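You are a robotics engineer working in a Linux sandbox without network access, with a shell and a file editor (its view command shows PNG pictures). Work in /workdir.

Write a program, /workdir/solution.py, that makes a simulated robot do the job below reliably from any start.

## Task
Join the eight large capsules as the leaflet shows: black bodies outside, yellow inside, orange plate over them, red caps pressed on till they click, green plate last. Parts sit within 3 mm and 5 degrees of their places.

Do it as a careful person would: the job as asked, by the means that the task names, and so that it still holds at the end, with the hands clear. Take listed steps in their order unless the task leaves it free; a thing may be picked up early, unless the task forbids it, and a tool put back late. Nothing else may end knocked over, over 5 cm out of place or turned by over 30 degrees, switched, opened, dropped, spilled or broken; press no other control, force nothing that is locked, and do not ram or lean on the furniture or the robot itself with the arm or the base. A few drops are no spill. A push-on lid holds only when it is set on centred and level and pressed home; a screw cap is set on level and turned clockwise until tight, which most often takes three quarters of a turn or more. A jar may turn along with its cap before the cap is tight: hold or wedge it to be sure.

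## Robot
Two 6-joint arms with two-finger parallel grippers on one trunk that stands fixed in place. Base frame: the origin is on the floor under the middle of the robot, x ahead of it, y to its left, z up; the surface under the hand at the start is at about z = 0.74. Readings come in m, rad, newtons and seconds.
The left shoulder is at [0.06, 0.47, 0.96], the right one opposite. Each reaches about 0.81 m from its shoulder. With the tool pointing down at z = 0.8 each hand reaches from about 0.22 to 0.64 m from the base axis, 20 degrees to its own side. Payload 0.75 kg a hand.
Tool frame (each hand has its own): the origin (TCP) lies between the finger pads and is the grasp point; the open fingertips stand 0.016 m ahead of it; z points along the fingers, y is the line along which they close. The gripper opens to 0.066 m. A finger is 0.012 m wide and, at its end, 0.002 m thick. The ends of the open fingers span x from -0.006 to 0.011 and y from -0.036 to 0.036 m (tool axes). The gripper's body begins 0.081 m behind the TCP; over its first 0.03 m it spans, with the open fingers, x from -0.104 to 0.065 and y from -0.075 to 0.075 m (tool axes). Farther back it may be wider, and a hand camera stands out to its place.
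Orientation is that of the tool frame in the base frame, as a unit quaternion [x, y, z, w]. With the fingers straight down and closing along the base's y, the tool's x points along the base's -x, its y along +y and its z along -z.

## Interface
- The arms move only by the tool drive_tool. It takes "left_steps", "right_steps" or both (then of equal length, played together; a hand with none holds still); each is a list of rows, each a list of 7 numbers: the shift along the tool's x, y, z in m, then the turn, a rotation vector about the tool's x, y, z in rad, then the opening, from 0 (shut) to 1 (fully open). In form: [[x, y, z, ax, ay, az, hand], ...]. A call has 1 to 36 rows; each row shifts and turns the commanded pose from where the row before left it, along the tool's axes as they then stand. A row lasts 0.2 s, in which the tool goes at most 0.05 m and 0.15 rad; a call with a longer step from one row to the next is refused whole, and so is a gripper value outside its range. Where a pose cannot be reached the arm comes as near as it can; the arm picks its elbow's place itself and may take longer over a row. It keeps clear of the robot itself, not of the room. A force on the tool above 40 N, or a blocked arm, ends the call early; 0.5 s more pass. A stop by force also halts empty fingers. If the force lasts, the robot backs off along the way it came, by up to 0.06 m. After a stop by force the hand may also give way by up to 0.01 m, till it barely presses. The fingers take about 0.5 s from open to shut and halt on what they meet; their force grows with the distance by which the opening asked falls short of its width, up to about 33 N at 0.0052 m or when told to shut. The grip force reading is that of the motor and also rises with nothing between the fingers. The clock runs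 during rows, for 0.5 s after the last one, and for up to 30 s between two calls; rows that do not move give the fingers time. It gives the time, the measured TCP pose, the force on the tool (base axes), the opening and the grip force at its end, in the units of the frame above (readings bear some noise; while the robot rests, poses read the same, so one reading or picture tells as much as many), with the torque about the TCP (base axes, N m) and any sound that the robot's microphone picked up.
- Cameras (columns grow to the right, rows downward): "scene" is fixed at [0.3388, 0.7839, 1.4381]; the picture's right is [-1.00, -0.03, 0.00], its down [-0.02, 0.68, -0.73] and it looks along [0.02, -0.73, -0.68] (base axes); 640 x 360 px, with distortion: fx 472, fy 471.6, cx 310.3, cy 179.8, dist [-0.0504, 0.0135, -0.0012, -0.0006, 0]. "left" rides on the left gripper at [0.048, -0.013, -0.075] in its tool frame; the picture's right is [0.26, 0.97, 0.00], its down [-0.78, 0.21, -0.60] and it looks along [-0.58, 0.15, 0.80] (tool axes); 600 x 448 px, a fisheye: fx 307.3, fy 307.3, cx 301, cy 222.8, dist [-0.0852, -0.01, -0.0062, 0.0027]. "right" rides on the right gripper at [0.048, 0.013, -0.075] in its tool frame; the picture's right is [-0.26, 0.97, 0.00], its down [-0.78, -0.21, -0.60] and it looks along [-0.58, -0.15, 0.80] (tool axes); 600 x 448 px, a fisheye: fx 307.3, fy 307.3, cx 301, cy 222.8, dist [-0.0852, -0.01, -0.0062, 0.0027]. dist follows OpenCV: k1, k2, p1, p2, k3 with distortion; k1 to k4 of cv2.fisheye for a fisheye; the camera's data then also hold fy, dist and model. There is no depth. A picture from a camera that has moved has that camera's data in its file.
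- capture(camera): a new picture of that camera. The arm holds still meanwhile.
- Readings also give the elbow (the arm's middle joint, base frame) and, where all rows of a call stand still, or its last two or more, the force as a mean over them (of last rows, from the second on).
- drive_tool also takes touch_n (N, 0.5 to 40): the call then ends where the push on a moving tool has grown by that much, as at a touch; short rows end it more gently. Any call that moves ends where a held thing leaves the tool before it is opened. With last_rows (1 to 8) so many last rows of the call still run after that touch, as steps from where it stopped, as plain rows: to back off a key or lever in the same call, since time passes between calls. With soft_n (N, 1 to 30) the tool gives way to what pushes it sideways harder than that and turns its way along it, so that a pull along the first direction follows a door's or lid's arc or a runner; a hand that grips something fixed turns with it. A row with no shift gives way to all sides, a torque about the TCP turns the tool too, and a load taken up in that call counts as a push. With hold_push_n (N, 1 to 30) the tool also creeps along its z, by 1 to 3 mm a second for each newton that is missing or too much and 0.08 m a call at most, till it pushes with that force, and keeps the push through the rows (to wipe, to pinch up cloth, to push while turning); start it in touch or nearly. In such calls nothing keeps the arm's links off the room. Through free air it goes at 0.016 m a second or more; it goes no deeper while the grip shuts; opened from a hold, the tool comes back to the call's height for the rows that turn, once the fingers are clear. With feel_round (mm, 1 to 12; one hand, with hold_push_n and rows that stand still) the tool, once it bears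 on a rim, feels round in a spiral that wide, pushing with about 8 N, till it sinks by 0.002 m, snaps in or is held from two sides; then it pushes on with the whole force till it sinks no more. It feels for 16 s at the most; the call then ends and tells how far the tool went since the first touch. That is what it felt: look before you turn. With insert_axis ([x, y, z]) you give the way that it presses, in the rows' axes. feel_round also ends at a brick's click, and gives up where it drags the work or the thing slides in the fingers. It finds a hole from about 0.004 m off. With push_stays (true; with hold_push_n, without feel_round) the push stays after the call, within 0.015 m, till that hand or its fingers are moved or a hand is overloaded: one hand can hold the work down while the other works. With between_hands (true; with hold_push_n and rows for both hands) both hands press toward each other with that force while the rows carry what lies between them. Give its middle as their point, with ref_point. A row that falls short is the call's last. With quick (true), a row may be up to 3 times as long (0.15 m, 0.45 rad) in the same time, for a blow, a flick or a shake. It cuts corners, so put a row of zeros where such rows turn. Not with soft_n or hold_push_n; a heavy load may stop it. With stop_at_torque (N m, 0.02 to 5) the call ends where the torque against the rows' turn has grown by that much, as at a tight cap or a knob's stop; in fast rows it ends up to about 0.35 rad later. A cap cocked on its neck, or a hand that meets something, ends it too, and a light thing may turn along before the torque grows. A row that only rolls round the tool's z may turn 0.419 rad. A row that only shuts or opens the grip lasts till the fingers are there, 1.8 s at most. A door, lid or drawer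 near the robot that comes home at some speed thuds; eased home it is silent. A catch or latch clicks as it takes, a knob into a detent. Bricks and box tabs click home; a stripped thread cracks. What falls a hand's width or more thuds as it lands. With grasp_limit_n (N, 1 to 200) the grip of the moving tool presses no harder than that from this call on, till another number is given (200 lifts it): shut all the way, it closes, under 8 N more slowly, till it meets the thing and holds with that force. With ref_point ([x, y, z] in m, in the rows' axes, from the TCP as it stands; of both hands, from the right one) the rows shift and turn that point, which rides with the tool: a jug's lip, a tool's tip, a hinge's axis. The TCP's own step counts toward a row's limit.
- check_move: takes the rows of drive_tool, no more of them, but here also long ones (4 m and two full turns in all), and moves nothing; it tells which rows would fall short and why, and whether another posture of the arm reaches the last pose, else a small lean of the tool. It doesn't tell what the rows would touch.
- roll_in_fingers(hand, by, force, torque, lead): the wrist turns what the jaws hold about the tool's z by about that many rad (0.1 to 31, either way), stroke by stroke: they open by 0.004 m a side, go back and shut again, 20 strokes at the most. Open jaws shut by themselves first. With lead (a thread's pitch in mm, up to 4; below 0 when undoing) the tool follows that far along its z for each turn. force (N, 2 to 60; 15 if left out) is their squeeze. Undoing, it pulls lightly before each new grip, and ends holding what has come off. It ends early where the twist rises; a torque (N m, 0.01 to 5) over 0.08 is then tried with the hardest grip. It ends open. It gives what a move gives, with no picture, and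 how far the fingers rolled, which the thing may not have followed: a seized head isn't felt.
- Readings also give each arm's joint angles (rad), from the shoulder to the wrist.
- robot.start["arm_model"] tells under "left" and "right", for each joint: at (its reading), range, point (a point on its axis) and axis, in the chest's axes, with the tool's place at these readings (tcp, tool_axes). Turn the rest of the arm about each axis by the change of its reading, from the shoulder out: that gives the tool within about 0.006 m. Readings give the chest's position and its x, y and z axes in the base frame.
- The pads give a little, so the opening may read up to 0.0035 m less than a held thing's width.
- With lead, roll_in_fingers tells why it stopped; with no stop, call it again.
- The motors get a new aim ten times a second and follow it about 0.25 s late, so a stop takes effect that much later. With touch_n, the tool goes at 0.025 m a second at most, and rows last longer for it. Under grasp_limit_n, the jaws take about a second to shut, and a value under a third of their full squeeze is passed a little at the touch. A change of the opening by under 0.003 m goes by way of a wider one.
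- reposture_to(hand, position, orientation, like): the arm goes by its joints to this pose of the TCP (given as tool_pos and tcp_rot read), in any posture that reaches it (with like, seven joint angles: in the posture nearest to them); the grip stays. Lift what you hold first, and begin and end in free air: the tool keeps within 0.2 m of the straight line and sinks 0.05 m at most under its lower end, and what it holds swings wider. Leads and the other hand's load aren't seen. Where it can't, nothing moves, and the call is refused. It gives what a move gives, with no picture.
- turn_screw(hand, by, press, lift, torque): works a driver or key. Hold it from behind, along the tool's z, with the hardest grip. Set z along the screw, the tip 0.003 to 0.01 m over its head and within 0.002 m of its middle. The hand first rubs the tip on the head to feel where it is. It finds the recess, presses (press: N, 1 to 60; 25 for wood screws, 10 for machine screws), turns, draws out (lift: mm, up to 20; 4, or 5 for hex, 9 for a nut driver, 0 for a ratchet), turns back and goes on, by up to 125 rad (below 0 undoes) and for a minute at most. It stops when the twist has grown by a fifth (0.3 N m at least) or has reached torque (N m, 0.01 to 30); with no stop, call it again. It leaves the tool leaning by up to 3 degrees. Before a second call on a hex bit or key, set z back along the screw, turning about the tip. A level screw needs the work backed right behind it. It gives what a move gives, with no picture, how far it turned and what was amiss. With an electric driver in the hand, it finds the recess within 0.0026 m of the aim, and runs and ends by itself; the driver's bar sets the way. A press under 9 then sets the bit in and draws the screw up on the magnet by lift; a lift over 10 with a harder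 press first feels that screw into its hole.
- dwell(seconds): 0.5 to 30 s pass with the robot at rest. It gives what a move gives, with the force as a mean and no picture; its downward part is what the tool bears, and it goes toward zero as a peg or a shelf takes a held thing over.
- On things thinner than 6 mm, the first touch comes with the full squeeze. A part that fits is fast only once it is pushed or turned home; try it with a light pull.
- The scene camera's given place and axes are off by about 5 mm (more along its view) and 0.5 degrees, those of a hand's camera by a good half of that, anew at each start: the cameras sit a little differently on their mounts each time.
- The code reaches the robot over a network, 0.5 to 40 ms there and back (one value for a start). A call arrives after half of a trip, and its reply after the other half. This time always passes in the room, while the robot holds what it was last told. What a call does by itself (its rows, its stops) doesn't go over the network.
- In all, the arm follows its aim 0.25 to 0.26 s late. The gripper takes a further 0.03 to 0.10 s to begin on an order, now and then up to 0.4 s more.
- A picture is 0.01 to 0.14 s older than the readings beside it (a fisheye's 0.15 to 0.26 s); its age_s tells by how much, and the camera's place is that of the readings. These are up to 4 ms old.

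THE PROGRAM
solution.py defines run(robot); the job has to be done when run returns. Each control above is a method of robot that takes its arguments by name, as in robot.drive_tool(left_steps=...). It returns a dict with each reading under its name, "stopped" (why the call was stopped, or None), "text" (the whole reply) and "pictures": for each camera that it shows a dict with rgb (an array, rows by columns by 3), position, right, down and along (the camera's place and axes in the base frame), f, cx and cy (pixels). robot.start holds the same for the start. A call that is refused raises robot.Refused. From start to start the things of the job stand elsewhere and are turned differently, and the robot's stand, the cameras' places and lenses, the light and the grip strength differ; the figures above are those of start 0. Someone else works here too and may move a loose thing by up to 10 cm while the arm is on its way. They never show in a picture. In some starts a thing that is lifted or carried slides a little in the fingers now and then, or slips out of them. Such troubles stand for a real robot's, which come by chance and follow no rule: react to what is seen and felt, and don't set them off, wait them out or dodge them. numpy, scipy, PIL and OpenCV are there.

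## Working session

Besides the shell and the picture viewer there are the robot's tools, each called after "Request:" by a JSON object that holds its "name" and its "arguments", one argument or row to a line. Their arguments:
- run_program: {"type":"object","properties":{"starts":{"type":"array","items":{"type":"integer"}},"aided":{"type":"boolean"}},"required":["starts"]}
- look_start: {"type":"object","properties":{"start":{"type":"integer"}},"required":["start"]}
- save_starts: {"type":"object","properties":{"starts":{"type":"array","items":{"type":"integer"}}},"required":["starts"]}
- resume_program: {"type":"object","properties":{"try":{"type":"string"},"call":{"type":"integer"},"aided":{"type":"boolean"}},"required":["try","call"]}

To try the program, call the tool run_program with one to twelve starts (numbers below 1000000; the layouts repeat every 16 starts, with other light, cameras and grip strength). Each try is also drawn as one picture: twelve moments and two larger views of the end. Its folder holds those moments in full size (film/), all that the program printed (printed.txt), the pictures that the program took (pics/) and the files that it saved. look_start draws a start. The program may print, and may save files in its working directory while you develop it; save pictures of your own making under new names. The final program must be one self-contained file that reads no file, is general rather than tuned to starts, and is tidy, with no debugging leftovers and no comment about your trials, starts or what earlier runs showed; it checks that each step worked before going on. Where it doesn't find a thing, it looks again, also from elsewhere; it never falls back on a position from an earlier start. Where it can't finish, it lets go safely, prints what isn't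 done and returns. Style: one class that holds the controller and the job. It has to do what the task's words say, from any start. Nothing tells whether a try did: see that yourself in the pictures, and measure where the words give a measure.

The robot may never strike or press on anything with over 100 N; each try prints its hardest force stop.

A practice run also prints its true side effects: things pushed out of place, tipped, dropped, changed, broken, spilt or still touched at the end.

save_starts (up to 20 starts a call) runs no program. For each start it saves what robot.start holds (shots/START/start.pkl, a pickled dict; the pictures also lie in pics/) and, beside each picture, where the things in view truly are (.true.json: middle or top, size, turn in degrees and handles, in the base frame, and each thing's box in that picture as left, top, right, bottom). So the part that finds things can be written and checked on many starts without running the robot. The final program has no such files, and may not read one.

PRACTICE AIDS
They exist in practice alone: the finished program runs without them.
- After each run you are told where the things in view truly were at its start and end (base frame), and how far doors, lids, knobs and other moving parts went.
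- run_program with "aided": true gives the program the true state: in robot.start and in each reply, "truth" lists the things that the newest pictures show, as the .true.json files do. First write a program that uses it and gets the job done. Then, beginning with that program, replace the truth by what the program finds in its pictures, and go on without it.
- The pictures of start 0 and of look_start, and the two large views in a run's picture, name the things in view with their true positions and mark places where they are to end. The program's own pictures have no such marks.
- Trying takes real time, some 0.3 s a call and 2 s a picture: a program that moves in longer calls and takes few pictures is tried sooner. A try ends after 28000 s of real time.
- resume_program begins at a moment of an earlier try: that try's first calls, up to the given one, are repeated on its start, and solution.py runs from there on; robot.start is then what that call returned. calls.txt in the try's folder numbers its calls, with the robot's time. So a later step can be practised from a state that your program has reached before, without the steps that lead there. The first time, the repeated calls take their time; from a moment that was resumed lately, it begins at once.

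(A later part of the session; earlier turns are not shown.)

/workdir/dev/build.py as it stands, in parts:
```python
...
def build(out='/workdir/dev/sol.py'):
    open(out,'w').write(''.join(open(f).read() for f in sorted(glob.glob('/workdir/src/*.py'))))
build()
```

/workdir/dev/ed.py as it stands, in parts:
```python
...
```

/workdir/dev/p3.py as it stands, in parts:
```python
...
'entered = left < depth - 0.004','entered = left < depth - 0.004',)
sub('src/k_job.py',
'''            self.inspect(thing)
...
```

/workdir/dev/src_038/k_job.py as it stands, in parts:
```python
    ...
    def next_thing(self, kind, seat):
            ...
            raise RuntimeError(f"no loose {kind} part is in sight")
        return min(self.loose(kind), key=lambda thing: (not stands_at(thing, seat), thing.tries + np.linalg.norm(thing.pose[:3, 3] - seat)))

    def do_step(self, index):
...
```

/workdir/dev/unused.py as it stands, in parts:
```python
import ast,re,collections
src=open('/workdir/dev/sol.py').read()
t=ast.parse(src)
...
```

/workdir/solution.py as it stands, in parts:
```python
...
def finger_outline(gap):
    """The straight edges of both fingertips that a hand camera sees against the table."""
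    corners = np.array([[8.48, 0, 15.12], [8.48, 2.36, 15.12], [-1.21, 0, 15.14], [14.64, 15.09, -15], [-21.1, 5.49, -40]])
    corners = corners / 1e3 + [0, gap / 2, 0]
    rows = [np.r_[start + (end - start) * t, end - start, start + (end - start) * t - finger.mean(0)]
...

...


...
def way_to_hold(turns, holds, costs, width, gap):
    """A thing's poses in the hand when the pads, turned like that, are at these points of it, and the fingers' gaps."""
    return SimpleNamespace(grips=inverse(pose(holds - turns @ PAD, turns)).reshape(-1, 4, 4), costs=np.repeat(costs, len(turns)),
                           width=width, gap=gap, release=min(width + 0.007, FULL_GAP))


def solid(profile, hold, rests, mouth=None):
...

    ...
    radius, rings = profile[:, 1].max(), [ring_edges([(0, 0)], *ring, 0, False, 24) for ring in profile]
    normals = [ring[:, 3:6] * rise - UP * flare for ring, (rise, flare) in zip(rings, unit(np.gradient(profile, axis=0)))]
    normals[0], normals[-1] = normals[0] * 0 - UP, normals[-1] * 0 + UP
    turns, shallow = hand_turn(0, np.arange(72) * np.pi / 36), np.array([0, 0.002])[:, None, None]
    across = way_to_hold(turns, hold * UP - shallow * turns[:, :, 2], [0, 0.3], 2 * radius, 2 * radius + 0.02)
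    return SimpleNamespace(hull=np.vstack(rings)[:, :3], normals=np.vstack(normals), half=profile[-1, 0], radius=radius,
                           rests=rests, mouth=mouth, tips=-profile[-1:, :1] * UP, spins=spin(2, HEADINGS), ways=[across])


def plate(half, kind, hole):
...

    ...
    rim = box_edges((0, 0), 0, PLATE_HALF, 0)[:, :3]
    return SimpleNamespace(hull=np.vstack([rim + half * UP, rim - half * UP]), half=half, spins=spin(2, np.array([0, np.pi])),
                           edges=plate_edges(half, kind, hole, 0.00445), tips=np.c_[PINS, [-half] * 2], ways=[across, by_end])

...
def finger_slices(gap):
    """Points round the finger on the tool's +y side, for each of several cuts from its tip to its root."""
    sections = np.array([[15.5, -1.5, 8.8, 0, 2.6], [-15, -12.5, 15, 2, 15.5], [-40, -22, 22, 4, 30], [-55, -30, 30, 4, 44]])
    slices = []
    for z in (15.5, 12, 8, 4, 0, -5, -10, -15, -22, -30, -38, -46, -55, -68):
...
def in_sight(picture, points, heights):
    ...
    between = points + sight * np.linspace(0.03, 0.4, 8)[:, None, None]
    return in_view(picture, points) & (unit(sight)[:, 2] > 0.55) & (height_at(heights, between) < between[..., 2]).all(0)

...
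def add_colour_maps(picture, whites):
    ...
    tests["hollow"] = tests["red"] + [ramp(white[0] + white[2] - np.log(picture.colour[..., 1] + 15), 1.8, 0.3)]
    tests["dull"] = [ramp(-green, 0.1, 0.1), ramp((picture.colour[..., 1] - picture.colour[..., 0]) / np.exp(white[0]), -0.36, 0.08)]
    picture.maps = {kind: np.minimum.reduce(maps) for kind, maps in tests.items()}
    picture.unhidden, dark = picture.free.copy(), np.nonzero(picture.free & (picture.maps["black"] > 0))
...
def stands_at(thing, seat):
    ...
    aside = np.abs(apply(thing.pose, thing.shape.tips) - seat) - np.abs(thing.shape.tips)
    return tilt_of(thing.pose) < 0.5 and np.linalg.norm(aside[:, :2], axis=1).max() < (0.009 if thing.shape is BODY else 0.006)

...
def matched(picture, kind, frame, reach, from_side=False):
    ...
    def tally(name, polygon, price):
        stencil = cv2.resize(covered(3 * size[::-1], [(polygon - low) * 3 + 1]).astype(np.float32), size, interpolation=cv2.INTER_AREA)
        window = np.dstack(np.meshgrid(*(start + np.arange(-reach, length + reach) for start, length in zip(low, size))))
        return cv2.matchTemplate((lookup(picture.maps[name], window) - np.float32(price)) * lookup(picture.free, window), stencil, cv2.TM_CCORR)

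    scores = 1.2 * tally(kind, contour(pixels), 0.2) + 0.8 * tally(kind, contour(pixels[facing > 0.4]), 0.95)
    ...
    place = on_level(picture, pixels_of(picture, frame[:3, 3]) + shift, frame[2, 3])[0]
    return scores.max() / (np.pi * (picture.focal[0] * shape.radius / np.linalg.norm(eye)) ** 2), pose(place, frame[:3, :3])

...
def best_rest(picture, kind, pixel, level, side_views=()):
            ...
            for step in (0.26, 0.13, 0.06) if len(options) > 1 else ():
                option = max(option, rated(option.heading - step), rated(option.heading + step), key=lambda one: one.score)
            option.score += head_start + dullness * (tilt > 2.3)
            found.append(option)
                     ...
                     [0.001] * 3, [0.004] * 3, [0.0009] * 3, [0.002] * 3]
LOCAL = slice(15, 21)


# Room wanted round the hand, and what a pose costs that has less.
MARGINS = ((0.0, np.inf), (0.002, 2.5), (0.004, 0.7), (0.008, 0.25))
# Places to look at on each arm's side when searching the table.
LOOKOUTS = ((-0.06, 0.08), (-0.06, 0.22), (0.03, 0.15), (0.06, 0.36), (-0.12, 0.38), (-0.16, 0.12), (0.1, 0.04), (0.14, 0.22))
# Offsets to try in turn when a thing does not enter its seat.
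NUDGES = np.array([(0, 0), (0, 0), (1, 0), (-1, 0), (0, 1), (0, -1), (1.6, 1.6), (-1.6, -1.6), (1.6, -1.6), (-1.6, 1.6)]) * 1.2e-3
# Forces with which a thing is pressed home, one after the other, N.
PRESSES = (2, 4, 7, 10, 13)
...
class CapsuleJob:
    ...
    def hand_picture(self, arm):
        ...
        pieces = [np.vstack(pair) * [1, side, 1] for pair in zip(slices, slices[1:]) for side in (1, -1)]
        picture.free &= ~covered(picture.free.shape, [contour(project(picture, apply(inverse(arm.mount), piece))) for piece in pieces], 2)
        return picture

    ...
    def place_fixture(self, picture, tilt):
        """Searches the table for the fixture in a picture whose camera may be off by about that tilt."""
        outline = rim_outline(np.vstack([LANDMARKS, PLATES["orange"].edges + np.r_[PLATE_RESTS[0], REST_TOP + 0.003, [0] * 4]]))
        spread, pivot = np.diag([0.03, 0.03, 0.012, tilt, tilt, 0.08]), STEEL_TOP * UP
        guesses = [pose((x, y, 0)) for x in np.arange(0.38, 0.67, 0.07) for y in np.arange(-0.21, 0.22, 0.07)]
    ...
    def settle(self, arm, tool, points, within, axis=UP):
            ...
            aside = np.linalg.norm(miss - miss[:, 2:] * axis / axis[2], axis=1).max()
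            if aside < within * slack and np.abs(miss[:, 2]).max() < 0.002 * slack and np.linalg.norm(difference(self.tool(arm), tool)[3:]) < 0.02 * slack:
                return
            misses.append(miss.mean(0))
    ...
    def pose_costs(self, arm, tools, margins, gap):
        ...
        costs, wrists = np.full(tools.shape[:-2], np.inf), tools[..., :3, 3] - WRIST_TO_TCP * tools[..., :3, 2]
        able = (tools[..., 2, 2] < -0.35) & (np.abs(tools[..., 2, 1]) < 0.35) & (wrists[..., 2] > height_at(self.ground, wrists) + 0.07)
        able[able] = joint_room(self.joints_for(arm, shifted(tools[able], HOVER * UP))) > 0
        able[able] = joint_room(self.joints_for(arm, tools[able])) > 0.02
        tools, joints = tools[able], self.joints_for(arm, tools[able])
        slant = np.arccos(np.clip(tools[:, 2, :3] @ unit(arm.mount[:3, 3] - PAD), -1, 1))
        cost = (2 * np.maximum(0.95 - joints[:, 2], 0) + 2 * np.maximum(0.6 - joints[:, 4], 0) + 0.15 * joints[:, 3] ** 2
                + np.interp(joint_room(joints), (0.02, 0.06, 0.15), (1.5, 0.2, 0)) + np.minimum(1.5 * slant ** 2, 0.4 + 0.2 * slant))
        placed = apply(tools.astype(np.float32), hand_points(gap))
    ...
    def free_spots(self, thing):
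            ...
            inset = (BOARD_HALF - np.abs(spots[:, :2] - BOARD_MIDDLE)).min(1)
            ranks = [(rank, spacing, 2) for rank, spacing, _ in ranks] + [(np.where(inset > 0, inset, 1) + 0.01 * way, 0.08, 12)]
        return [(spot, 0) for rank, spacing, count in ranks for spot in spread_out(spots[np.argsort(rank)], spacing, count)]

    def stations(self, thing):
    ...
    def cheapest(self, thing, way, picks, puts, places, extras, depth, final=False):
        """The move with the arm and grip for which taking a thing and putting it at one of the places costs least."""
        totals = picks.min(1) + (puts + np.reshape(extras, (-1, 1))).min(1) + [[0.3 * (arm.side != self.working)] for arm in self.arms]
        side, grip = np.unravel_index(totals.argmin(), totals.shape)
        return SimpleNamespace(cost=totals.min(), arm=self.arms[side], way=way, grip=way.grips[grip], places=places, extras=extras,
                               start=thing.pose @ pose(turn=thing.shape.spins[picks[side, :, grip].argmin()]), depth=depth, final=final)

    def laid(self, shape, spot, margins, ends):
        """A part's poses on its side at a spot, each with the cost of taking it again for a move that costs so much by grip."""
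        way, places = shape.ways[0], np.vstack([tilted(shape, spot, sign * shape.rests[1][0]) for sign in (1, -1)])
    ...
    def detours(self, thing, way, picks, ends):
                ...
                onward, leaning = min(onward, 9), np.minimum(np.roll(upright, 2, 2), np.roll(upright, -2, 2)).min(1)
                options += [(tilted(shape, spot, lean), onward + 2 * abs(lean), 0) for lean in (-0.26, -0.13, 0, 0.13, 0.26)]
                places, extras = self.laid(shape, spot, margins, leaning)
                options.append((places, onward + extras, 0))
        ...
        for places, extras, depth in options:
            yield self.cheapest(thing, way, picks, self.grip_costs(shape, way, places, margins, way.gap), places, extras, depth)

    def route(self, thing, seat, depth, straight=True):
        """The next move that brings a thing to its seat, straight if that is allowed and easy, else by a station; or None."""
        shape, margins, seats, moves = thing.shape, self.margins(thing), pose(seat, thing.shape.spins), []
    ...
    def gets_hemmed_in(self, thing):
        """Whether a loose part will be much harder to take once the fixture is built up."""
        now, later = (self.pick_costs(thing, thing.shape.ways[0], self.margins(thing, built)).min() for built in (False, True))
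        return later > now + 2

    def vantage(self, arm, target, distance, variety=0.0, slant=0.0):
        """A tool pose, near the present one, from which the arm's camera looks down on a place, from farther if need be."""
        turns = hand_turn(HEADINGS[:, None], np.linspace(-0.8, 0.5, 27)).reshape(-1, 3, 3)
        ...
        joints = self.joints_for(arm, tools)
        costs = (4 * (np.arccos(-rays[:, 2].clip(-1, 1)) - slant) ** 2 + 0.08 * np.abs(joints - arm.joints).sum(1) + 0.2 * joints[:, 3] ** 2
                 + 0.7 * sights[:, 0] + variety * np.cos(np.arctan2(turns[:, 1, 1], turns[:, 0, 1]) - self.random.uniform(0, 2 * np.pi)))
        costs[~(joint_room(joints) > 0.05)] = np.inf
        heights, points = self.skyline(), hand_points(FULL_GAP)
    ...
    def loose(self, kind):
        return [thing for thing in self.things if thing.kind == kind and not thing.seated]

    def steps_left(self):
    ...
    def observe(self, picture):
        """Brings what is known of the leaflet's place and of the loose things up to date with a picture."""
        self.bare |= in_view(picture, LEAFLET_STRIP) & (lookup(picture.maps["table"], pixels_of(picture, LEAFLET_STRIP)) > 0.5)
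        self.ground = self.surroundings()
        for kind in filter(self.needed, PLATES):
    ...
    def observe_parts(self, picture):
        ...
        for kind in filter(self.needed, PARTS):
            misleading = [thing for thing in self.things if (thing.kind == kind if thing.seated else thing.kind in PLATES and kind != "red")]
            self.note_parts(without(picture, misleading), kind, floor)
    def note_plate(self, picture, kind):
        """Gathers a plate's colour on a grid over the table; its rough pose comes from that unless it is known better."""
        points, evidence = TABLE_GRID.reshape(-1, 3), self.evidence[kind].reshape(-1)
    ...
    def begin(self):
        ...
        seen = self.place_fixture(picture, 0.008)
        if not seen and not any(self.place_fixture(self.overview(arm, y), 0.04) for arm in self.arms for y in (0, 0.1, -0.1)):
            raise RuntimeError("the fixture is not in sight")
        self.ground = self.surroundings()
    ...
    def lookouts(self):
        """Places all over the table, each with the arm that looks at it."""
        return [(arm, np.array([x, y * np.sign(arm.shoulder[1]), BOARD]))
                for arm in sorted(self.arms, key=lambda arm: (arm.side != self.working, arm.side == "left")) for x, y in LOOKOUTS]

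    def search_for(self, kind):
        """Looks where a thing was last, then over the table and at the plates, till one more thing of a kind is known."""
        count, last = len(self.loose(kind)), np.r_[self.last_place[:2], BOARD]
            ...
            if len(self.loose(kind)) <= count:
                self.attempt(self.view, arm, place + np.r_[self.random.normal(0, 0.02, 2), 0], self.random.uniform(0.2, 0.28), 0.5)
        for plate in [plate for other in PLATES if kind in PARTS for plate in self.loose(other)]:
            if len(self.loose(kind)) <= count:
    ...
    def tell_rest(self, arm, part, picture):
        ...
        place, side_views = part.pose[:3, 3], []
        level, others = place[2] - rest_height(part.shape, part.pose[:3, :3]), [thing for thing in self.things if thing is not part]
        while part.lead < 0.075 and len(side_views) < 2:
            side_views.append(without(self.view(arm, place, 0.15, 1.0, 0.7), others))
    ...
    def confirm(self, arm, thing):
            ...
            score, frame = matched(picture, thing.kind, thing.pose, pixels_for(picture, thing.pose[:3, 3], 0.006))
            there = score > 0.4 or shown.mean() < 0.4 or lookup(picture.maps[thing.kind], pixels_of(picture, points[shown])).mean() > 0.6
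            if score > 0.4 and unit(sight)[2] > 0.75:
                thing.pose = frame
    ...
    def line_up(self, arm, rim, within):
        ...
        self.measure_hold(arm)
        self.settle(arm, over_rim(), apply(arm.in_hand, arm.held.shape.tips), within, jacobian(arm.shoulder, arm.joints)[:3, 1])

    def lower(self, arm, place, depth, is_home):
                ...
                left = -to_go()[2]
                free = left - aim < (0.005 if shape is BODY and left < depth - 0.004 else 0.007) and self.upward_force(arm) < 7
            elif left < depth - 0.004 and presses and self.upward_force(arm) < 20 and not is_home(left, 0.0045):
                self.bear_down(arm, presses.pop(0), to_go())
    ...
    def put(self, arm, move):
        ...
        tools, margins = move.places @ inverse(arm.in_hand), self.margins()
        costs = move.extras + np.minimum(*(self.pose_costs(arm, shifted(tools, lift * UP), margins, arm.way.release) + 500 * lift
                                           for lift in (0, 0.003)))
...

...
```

```bash
cd /workdir; rm -rf dev/src_039; cp -r src dev/src_039; cat > /tmp/w.py <<'E'
import sys,glob; sys.path.insert(0,'/workdir/dev')
from ed import sub
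F={f[4]:f for f in glob.glob('src/*.py')}
def S(k,*a): sub(F[k],*a)
S('b','''[-1.21, 0, 15.14], [14.64, 15.09, -15], [-21.1''','''[-1.21, 0, 15.14],
                        [14.64, 15.09, -15], [-21.1''')
S('c','''.reshape(-1, 4, 4), costs=np.repeat(costs, len(turns)),
                           width=width, gap=gap, release=min(width + 0.007, FULL_GAP))''','''.reshape(-1, 4, 4), width=width, gap=gap,
                           costs=np.repeat(costs, len(turns)), release=min(width + 0.007, FULL_GAP))''',
'''    normals = [ring[:, 3:6] * rise - UP * flare for ring, (rise, flare) in zip(rings, unit(np.gradient(profile, axis=0)))]
''','''    slopes = unit(np.gradient(profile, axis=0))
    normals = [ring[:, 3:6] * rise - UP * flare for ring, (rise, flare) in zip(rings, slopes)]
''','''half=profile[-1, 0], radius=radius,
                           rests=rests, mouth=mouth, tips=-profile[-1:, :1] * UP, spins=spin(2, HEADINGS), ways=[across])''',
'''half=profile[-1, 0], radius=radius,
                           rests=rests, mouth=mouth, tips=-profile[-1:, :1] * UP, spins=spin(2, HEADINGS),
                           ways=[across])''',
''', half=half, spins=spin(2, np.array([0, np.pi])),
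                           edges=plate_edges(half, kind, hole, 0.00445), tips=np.c_[PINS, [-half] * 2], ways=[across, by_end])''',
''', half=half, ways=[across, by_end],
                           edges=plate_edges(half, kind, hole, 0.00445), tips=np.c_[PINS, [-half] * 2],
                           spins=spin(2, np.array([0, np.pi])))''')
S('d','''[-15, -12.5, 15, 2, 15.5], [-40''','''[-15, -12.5, 15, 2, 15.5],
                         [-40''')
S('e','''    return in_view(picture, points) & (unit(sight)[:, 2] > 0.55) & (height_at(heights, between) < between[..., 2]).all(0)''',
'''    unblocked = (height_at(heights, between) < between[..., 2]).all(0)
    return in_view(picture, points) & (unit(sight)[:, 2] > 0.55) & unblocked''',
'''[ramp(-green, 0.1, 0.1), ramp((picture''','''[ramp(-green, 0.1, 0.1),
                     ramp((picture''',
'''    return tilt_of(thing.pose) < 0.5 and np.linalg.norm(aside[:, :2], axis=1).max() < (0.009 if thing.shape is BODY else 0.006)''',
'''    allowed = 0.009 if thing.shape is BODY else 0.006
    return tilt_of(thing.pose) < 0.5 and np.linalg.norm(aside[:, :2], axis=1).max() < allowed''',
'''        stencil = cv2.resize(covered(3 * size[::-1], [(polygon - low) * 3 + 1]).astype(np.float32), size, interpolation=cv2.INTER_AREA)
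        window = np.dstack(np.meshgrid(*(start + np.arange(-reach, length + reach) for start, length in zip(low, size))))
        return cv2.matchTemplate((lookup(picture.maps[name], window) - np.float32(price)) * lookup(picture.free, window), stencil, cv2.TM_CCORR)
''','''        fine = covered(3 * size[::-1], [(polygon - low) * 3 + 1]).astype(np.float32)
        spans = (start + np.arange(-reach, length + reach) for start, length in zip(low, size))
        window = np.dstack(np.meshgrid(*spans))
        gains = (lookup(picture.maps[name], window) - np.float32(price)) * lookup(picture.free, window)
        return cv2.matchTemplate(gains, cv2.resize(fine, size, interpolation=cv2.INTER_AREA), cv2.TM_CCORR)
''','''    return scores.max() / (np.pi * (picture.focal[0] * shape.radius / np.linalg.norm(eye)) ** 2), pose(place, frame[:3, :3])''',
'''    disc = np.pi * (picture.focal[0] * shape.radius / np.linalg.norm(eye)) ** 2
    return scores.max() / disc, pose(place, frame[:3, :3])''',
'''rated(option.heading + step), key=''','''rated(option.heading + step),
                             key=''')
S('f','''(0.06, 0.36), (-0.12, 0.38),''','''(0.06, 0.36),
            (-0.12, 0.38),''','''(0, 1), (0, -1), (1.6, 1.6),''','''(0, 1), (0, -1),
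                   (1.6, 1.6),''',
'''        picture.free &= ~covered(picture.free.shape, [contour(project(picture, apply(inverse(arm.mount), piece))) for piece in pieces], 2)
''','''        outlines = [contour(project(picture, apply(inverse(arm.mount), piece))) for piece in pieces]
        picture.free &= ~covered(picture.free.shape, outlines, 2)
''','''        outline = rim_outline(np.vstack([LANDMARKS, PLATES["orange"].edges + np.r_[PLATE_RESTS[0], REST_TOP + 0.003, [0] * 4]]))
''','''        orange = PLATES["orange"].edges + np.r_[PLATE_RESTS[0], REST_TOP + 0.003, [0] * 4]
        outline = rim_outline(np.vstack([LANDMARKS, orange]))
''','''LOCAL = slice(15, 21)


#''','''LOCAL = slice(15, 21)
#''')
S('g','''            if aside < within * slack and np.abs(miss[:, 2]).max() < 0.002 * slack and np.linalg.norm(difference(self.tool(arm), tool)[3:]) < 0.02 * slack:
''','''            askew = np.linalg.norm(difference(self.tool(arm), tool)[3:])
            if aside < within * slack and np.abs(miss[:, 2]).max() < 0.002 * slack and askew < 0.02 * slack:
''')
S('h','''(np.abs(tools[..., 2, 1]) < 0.35) & (wrists[..., 2] > height_at(self.ground, wrists) + 0.07)
''','''(np.abs(tools[..., 2, 1]) < 0.35)
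        able &= wrists[..., 2] > height_at(self.ground, wrists) + 0.07
''',''' + 0.15 * joints[:, 3] ** 2
                + np.interp(joint_room(joints), (0.02, 0.06, 0.15), (1.5, 0.2, 0)) + np.minimum(''','''
                + 0.15 * joints[:, 3] ** 2 + np.interp(joint_room(joints), (0.02, 0.06, 0.15), (1.5, 0.2, 0))
                + np.minimum(''',
''' for rank, spacing, _ in ranks] + [(np.where(inset > 0, inset, 1) + 0.01 * way, 0.08, 12)]
''',''' for rank, spacing, _ in ranks]
            ranks.append((np.where(inset > 0, inset, 1) + 0.01 * way, 0.08, 12))
''',''' for rank, spacing, count in ranks for spot in''',''' for rank, spacing, count in ranks
                for spot in''',
'''        totals = picks.min(1) + (puts + np.reshape(extras, (-1, 1))).min(1) + [[0.3 * (arm.side != self.working)] for arm in self.arms]
''','''        change_over = [[0.3 * (arm.side != self.working)] for arm in self.arms]
        totals = picks.min(1) + (puts + np.reshape(extras, (-1, 1))).min(1) + change_over
''','''        return SimpleNamespace(cost=totals.min(), arm=self.arms[side], way=way, grip=way.grips[grip], places=places, extras=extras,
                               start=thing.pose @ pose(turn=thing.shape.spins[picks[side, :, grip].argmin()]), depth=depth, final=final)
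''','''        start = thing.pose @ pose(turn=thing.shape.spins[picks[side, :, grip].argmin()])
        return SimpleNamespace(cost=totals.min(), arm=self.arms[side], way=way, grip=way.grips[grip], start=start,
                               places=places, extras=extras, depth=depth, final=final)
''','''each with the cost of taking it again for a move that costs so much by grip.''','''each with the cost of taking it again; ends adds to that by grip.''',
'''onward + 2 * abs(lean), 0) for lean in''','''onward + 2 * abs(lean), 0)
                            for lean in''',
'''            yield self.cheapest(thing, way, picks, self.grip_costs(shape, way, places, margins, way.gap), places, extras, depth)
''','''            puts = self.grip_costs(shape, way, places, margins, way.gap)
            yield self.cheapest(thing, way, picks, puts, places, extras, depth)
''','''The next move that brings a thing to its seat, straight if that is allowed and easy, else by a station; or None.''',
'''The next move of a thing toward its seat, straight if allowed and easy, else by a station; or None.''',
'''self.margins(thing, built)).min() for built''','''self.margins(thing, built)).min()
                      for built''',
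'''A tool pose, near the present one, from which the arm's camera looks down on a place, from farther if need be.''',
'''A nearby tool pose from which the arm's camera looks down on a place, from farther if need be.''',
'''        costs = (4 * (np.arccos(-rays[:, 2].clip(-1, 1)) - slant) ** 2 + 0.08 * np.abs(joints - arm.joints).sum(1) + 0.2 * joints[:, 3] ** 2
                 + 0.7 * sights[:, 0] + variety * np.cos(np.arctan2(turns[:, 1, 1], turns[:, 0, 1]) - self.random.uniform(0, 2 * np.pi)))
''','''        bearings = np.arctan2(turns[:, 1, 1], turns[:, 0, 1]) - self.random.uniform(0, 2 * np.pi)
        costs = (4 * (np.arccos(-rays[:, 2].clip(-1, 1)) - slant) ** 2 + 0.08 * np.abs(joints - arm.joints).sum(1)
                 + 0.2 * joints[:, 3] ** 2 + 0.7 * sights[:, 0] + variety * np.cos(bearings))
''')
S('i','''        self.bare |= in_view(picture, LEAFLET_STRIP) & (lookup(picture.maps["table"], pixels_of(picture, LEAFLET_STRIP)) > 0.5)
''','''        table = lookup(picture.maps["table"], pixels_of(picture, LEAFLET_STRIP))
        self.bare |= in_view(picture, LEAFLET_STRIP) & (table > 0.5)
''','''[thing for thing in self.things if (thing.kind == kind if''','''[thing for thing in self.things
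                          if (thing.kind == kind if''',
'''Gathers a plate's colour on a grid over the table; its rough pose comes from that unless it is known better.''',
'''Gathers a plate's colour on a grid over the table; that gives its pose unless it is known better.''',
''', 0.04) for arm in self.arms for y in''',''', 0.04)
                                for arm in self.arms for y in''',
'''        return [(arm, np.array([x, y * np.sign(arm.shoulder[1]), BOARD]))
                for arm in sorted(self.arms, key=lambda arm: (arm.side != self.working, arm.side == "left")) for x, y in LOOKOUTS]
''','''        arms = sorted(self.arms, key=lambda arm: (arm.side != self.working, arm.side == "left"))
        return [(arm, np.array([x, y * np.sign(arm.shoulder[1]), BOARD])) for arm in arms for x, y in LOOKOUTS]
''','''Looks where a thing was last, then over the table and at the plates, till one more thing of a kind is known.''',
'''Looks where a thing was last, then over the table and at the plates, till one more of a kind is known.''',
'''                self.attempt(self.view, arm, place + np.r_[self.random.normal(0, 0.02, 2), 0], self.random.uniform(0.2, 0.28), 0.5)
''','''                target = place + np.r_[self.random.normal(0, 0.02, 2), 0]
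                self.attempt(self.view, arm, target, self.random.uniform(0.2, 0.28), 0.5)
''','''        level, others = place[2] - rest_height(part.shape, part.pose[:3, :3]), [thing for thing in self.things if thing is not part]
''','''        level = place[2] - rest_height(part.shape, part.pose[:3, :3])
        others = [thing for thing in self.things if thing is not part]
''','''            there = score > 0.4 or shown.mean() < 0.4 or lookup(picture.maps[thing.kind], pixels_of(picture, points[shown])).mean() > 0.6
''','''            there = (score > 0.4 or shown.mean() < 0.4
                     or lookup(picture.maps[thing.kind], pixels_of(picture, points[shown])).mean() > 0.6)
''')
S('j','''        self.settle(arm, over_rim(), apply(arm.in_hand, arm.held.shape.tips), within, jacobian(arm.shoulder, arm.joints)[:3, 1])
''','''        tips, arc = apply(arm.in_hand, arm.held.shape.tips), jacobian(arm.shoulder, arm.joints)[:3, 1]
        self.settle(arm, over_rim(), tips, within, arc)
''','''                free = left - aim < (0.005 if shape is BODY and left < depth - 0.004 else 0.007) and self.upward_force(arm) < 7
''','''                lag = 0.005 if shape is BODY and left < depth - 0.004 else 0.007
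                free = left - aim < lag and self.upward_force(arm) < 7
''','''margins, arm.way.release) + 500 * lift
                                           for lift''','''margins, arm.way.release)
                                           + 500 * lift for lift''',
'''0.5 * (arm.side != self.working) for arm in self.arms])''','''0.5 * (arm.side != self.working)
                          for arm in self.arms])''',
'''        arm, tool = self.reach_for(pose(apply(cap.pose, CAP.half * UP) + 0.007 * UP - turns @ (TIP - TIP_HALF), turns), 0, cap, 0)
''','''        over = apply(cap.pose, CAP.half * UP) + 0.007 * UP
        arm, tool = self.reach_for(pose(over - turns @ (TIP - TIP_HALF), turns), 0, cap, 0)
''','''        tool = pose(seat + (SLIDE - 0.003) * UP, spin(2, np.pi * (plate.pose[0, 0] < 0))) @ inverse(plate.pose) @ self.tool(arm)
''','''        level = pose(seat + (SLIDE - 0.003) * UP, spin(2, np.pi * (plate.pose[0, 0] < 0)))
        tool = level @ inverse(plate.pose) @ self.tool(arm)
''','''        arm, _ = self.reach_for(pose(seat + 0.011 * UP - turns @ PAD, turns), 10 * askew + self.random.random(len(turns)), body,
                                BODY.ways[0].gap)
''','''        costs = 10 * askew + self.random.random(len(turns))
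        arm, _ = self.reach_for(pose(seat + 0.011 * UP - turns @ PAD, turns), costs, body, BODY.ways[0].gap)
''','''        costs = 50 * lifts + 20 * cramped + 10 * np.maximum(0.1 - joint_room(joints), 0) + 0.2 * np.abs(joints[..., 2] - 1.5)
''','''        costs = (50 * lifts + 20 * cramped + 10 * np.maximum(0.1 - joint_room(joints), 0)
                 + 0.2 * np.abs(joints[..., 2] - 1.5))
''')
S('k','''min(self.loose(kind), key=lambda thing: (not''','''min(self.loose(kind),
                   key=lambda thing: (not''',
'''abs(plate.pose[1, 3]) > 0.17 for plate''','''abs(plate.pose[1, 3]) > 0.17
                                  for plate''',
'''            if stands_at(thing, seat) and {"red": thing.clicked, "orange": height < 0.004, "green": height < SLIDE}.get(kind, True):
''','''            well_on = {"red": thing.clicked, "orange": height < 0.004, "green": height < SLIDE}.get(kind, True)
            if stands_at(thing, seat) and well_on:
''','''        mend = {"yellow": self.straighten, "black": self.straighten, "red": self.press_down, "green": self.loosen}.get(thing.kind)
''','''        mend = {"yellow": self.straighten, "black": self.straighten,
                "red": self.press_down, "green": self.loosen}.get(thing.kind)
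''','''            if not (mend and mends_left and thing.doubt < 1 and stands_at(thing, seat) and self.attempt(mend, thing, seat)):
''','''            mendable = mend and mends_left and thing.doubt < 1 and stands_at(thing, seat)
            if not (mendable and self.attempt(mend, thing, seat)):
''','''for thing in self.loose(kind) if thing.brought_out < 3''','''for thing in self.loose(kind)
                      if thing.brought_out < 3''')
E
python /tmp/w.py; python dev/build.py; awk 'length>120{print substr(FILENAME,5,1) FNR "|" $0}' src/*.py; python dev/unused.py; cat dev/stub.py; cp dev/stub.py solution.py
```

```text
k40|                   key=lambda thing: (not stands_at(thing, seat), thing.tries + np.linalg.norm(thing.pose[:3, 3] - seat)))
once: ['__init__', 'borderMode', 'borderType', 'fx', 'indexing', 'initial', 'invalid', 'nan', 'returnPoints', 'return_inverse']
press_down {'seat'}
undefined: {'cv2', 'np', 'Rotation', 'SimpleNamespace', 'trouble', 're'}
self? set()
long []
import sys; sys.path.insert(0,'/workdir/dev'); import wrap
def run(robot): wrap.run(robot)
```

```bash
cd /workdir; python - <<'E'
import sys; sys.path.insert(0,'/workdir/dev')
from ed import sub
sub('src/k_job.py','''        return min(self.loose(kind),
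                   key=lambda thing: (not stands_at(thing, seat), thing.tries + np.linalg.norm(thing.pose[:3, 3] - seat)))''',
'''        return min(self.loose(kind), key=lambda thing: (not stands_at(thing, seat),
                                                        thing.tries + np.linalg.norm(thing.pose[:3, 3] - seat)))''')
E
python dev/build.py
```

```text
(no output)
```

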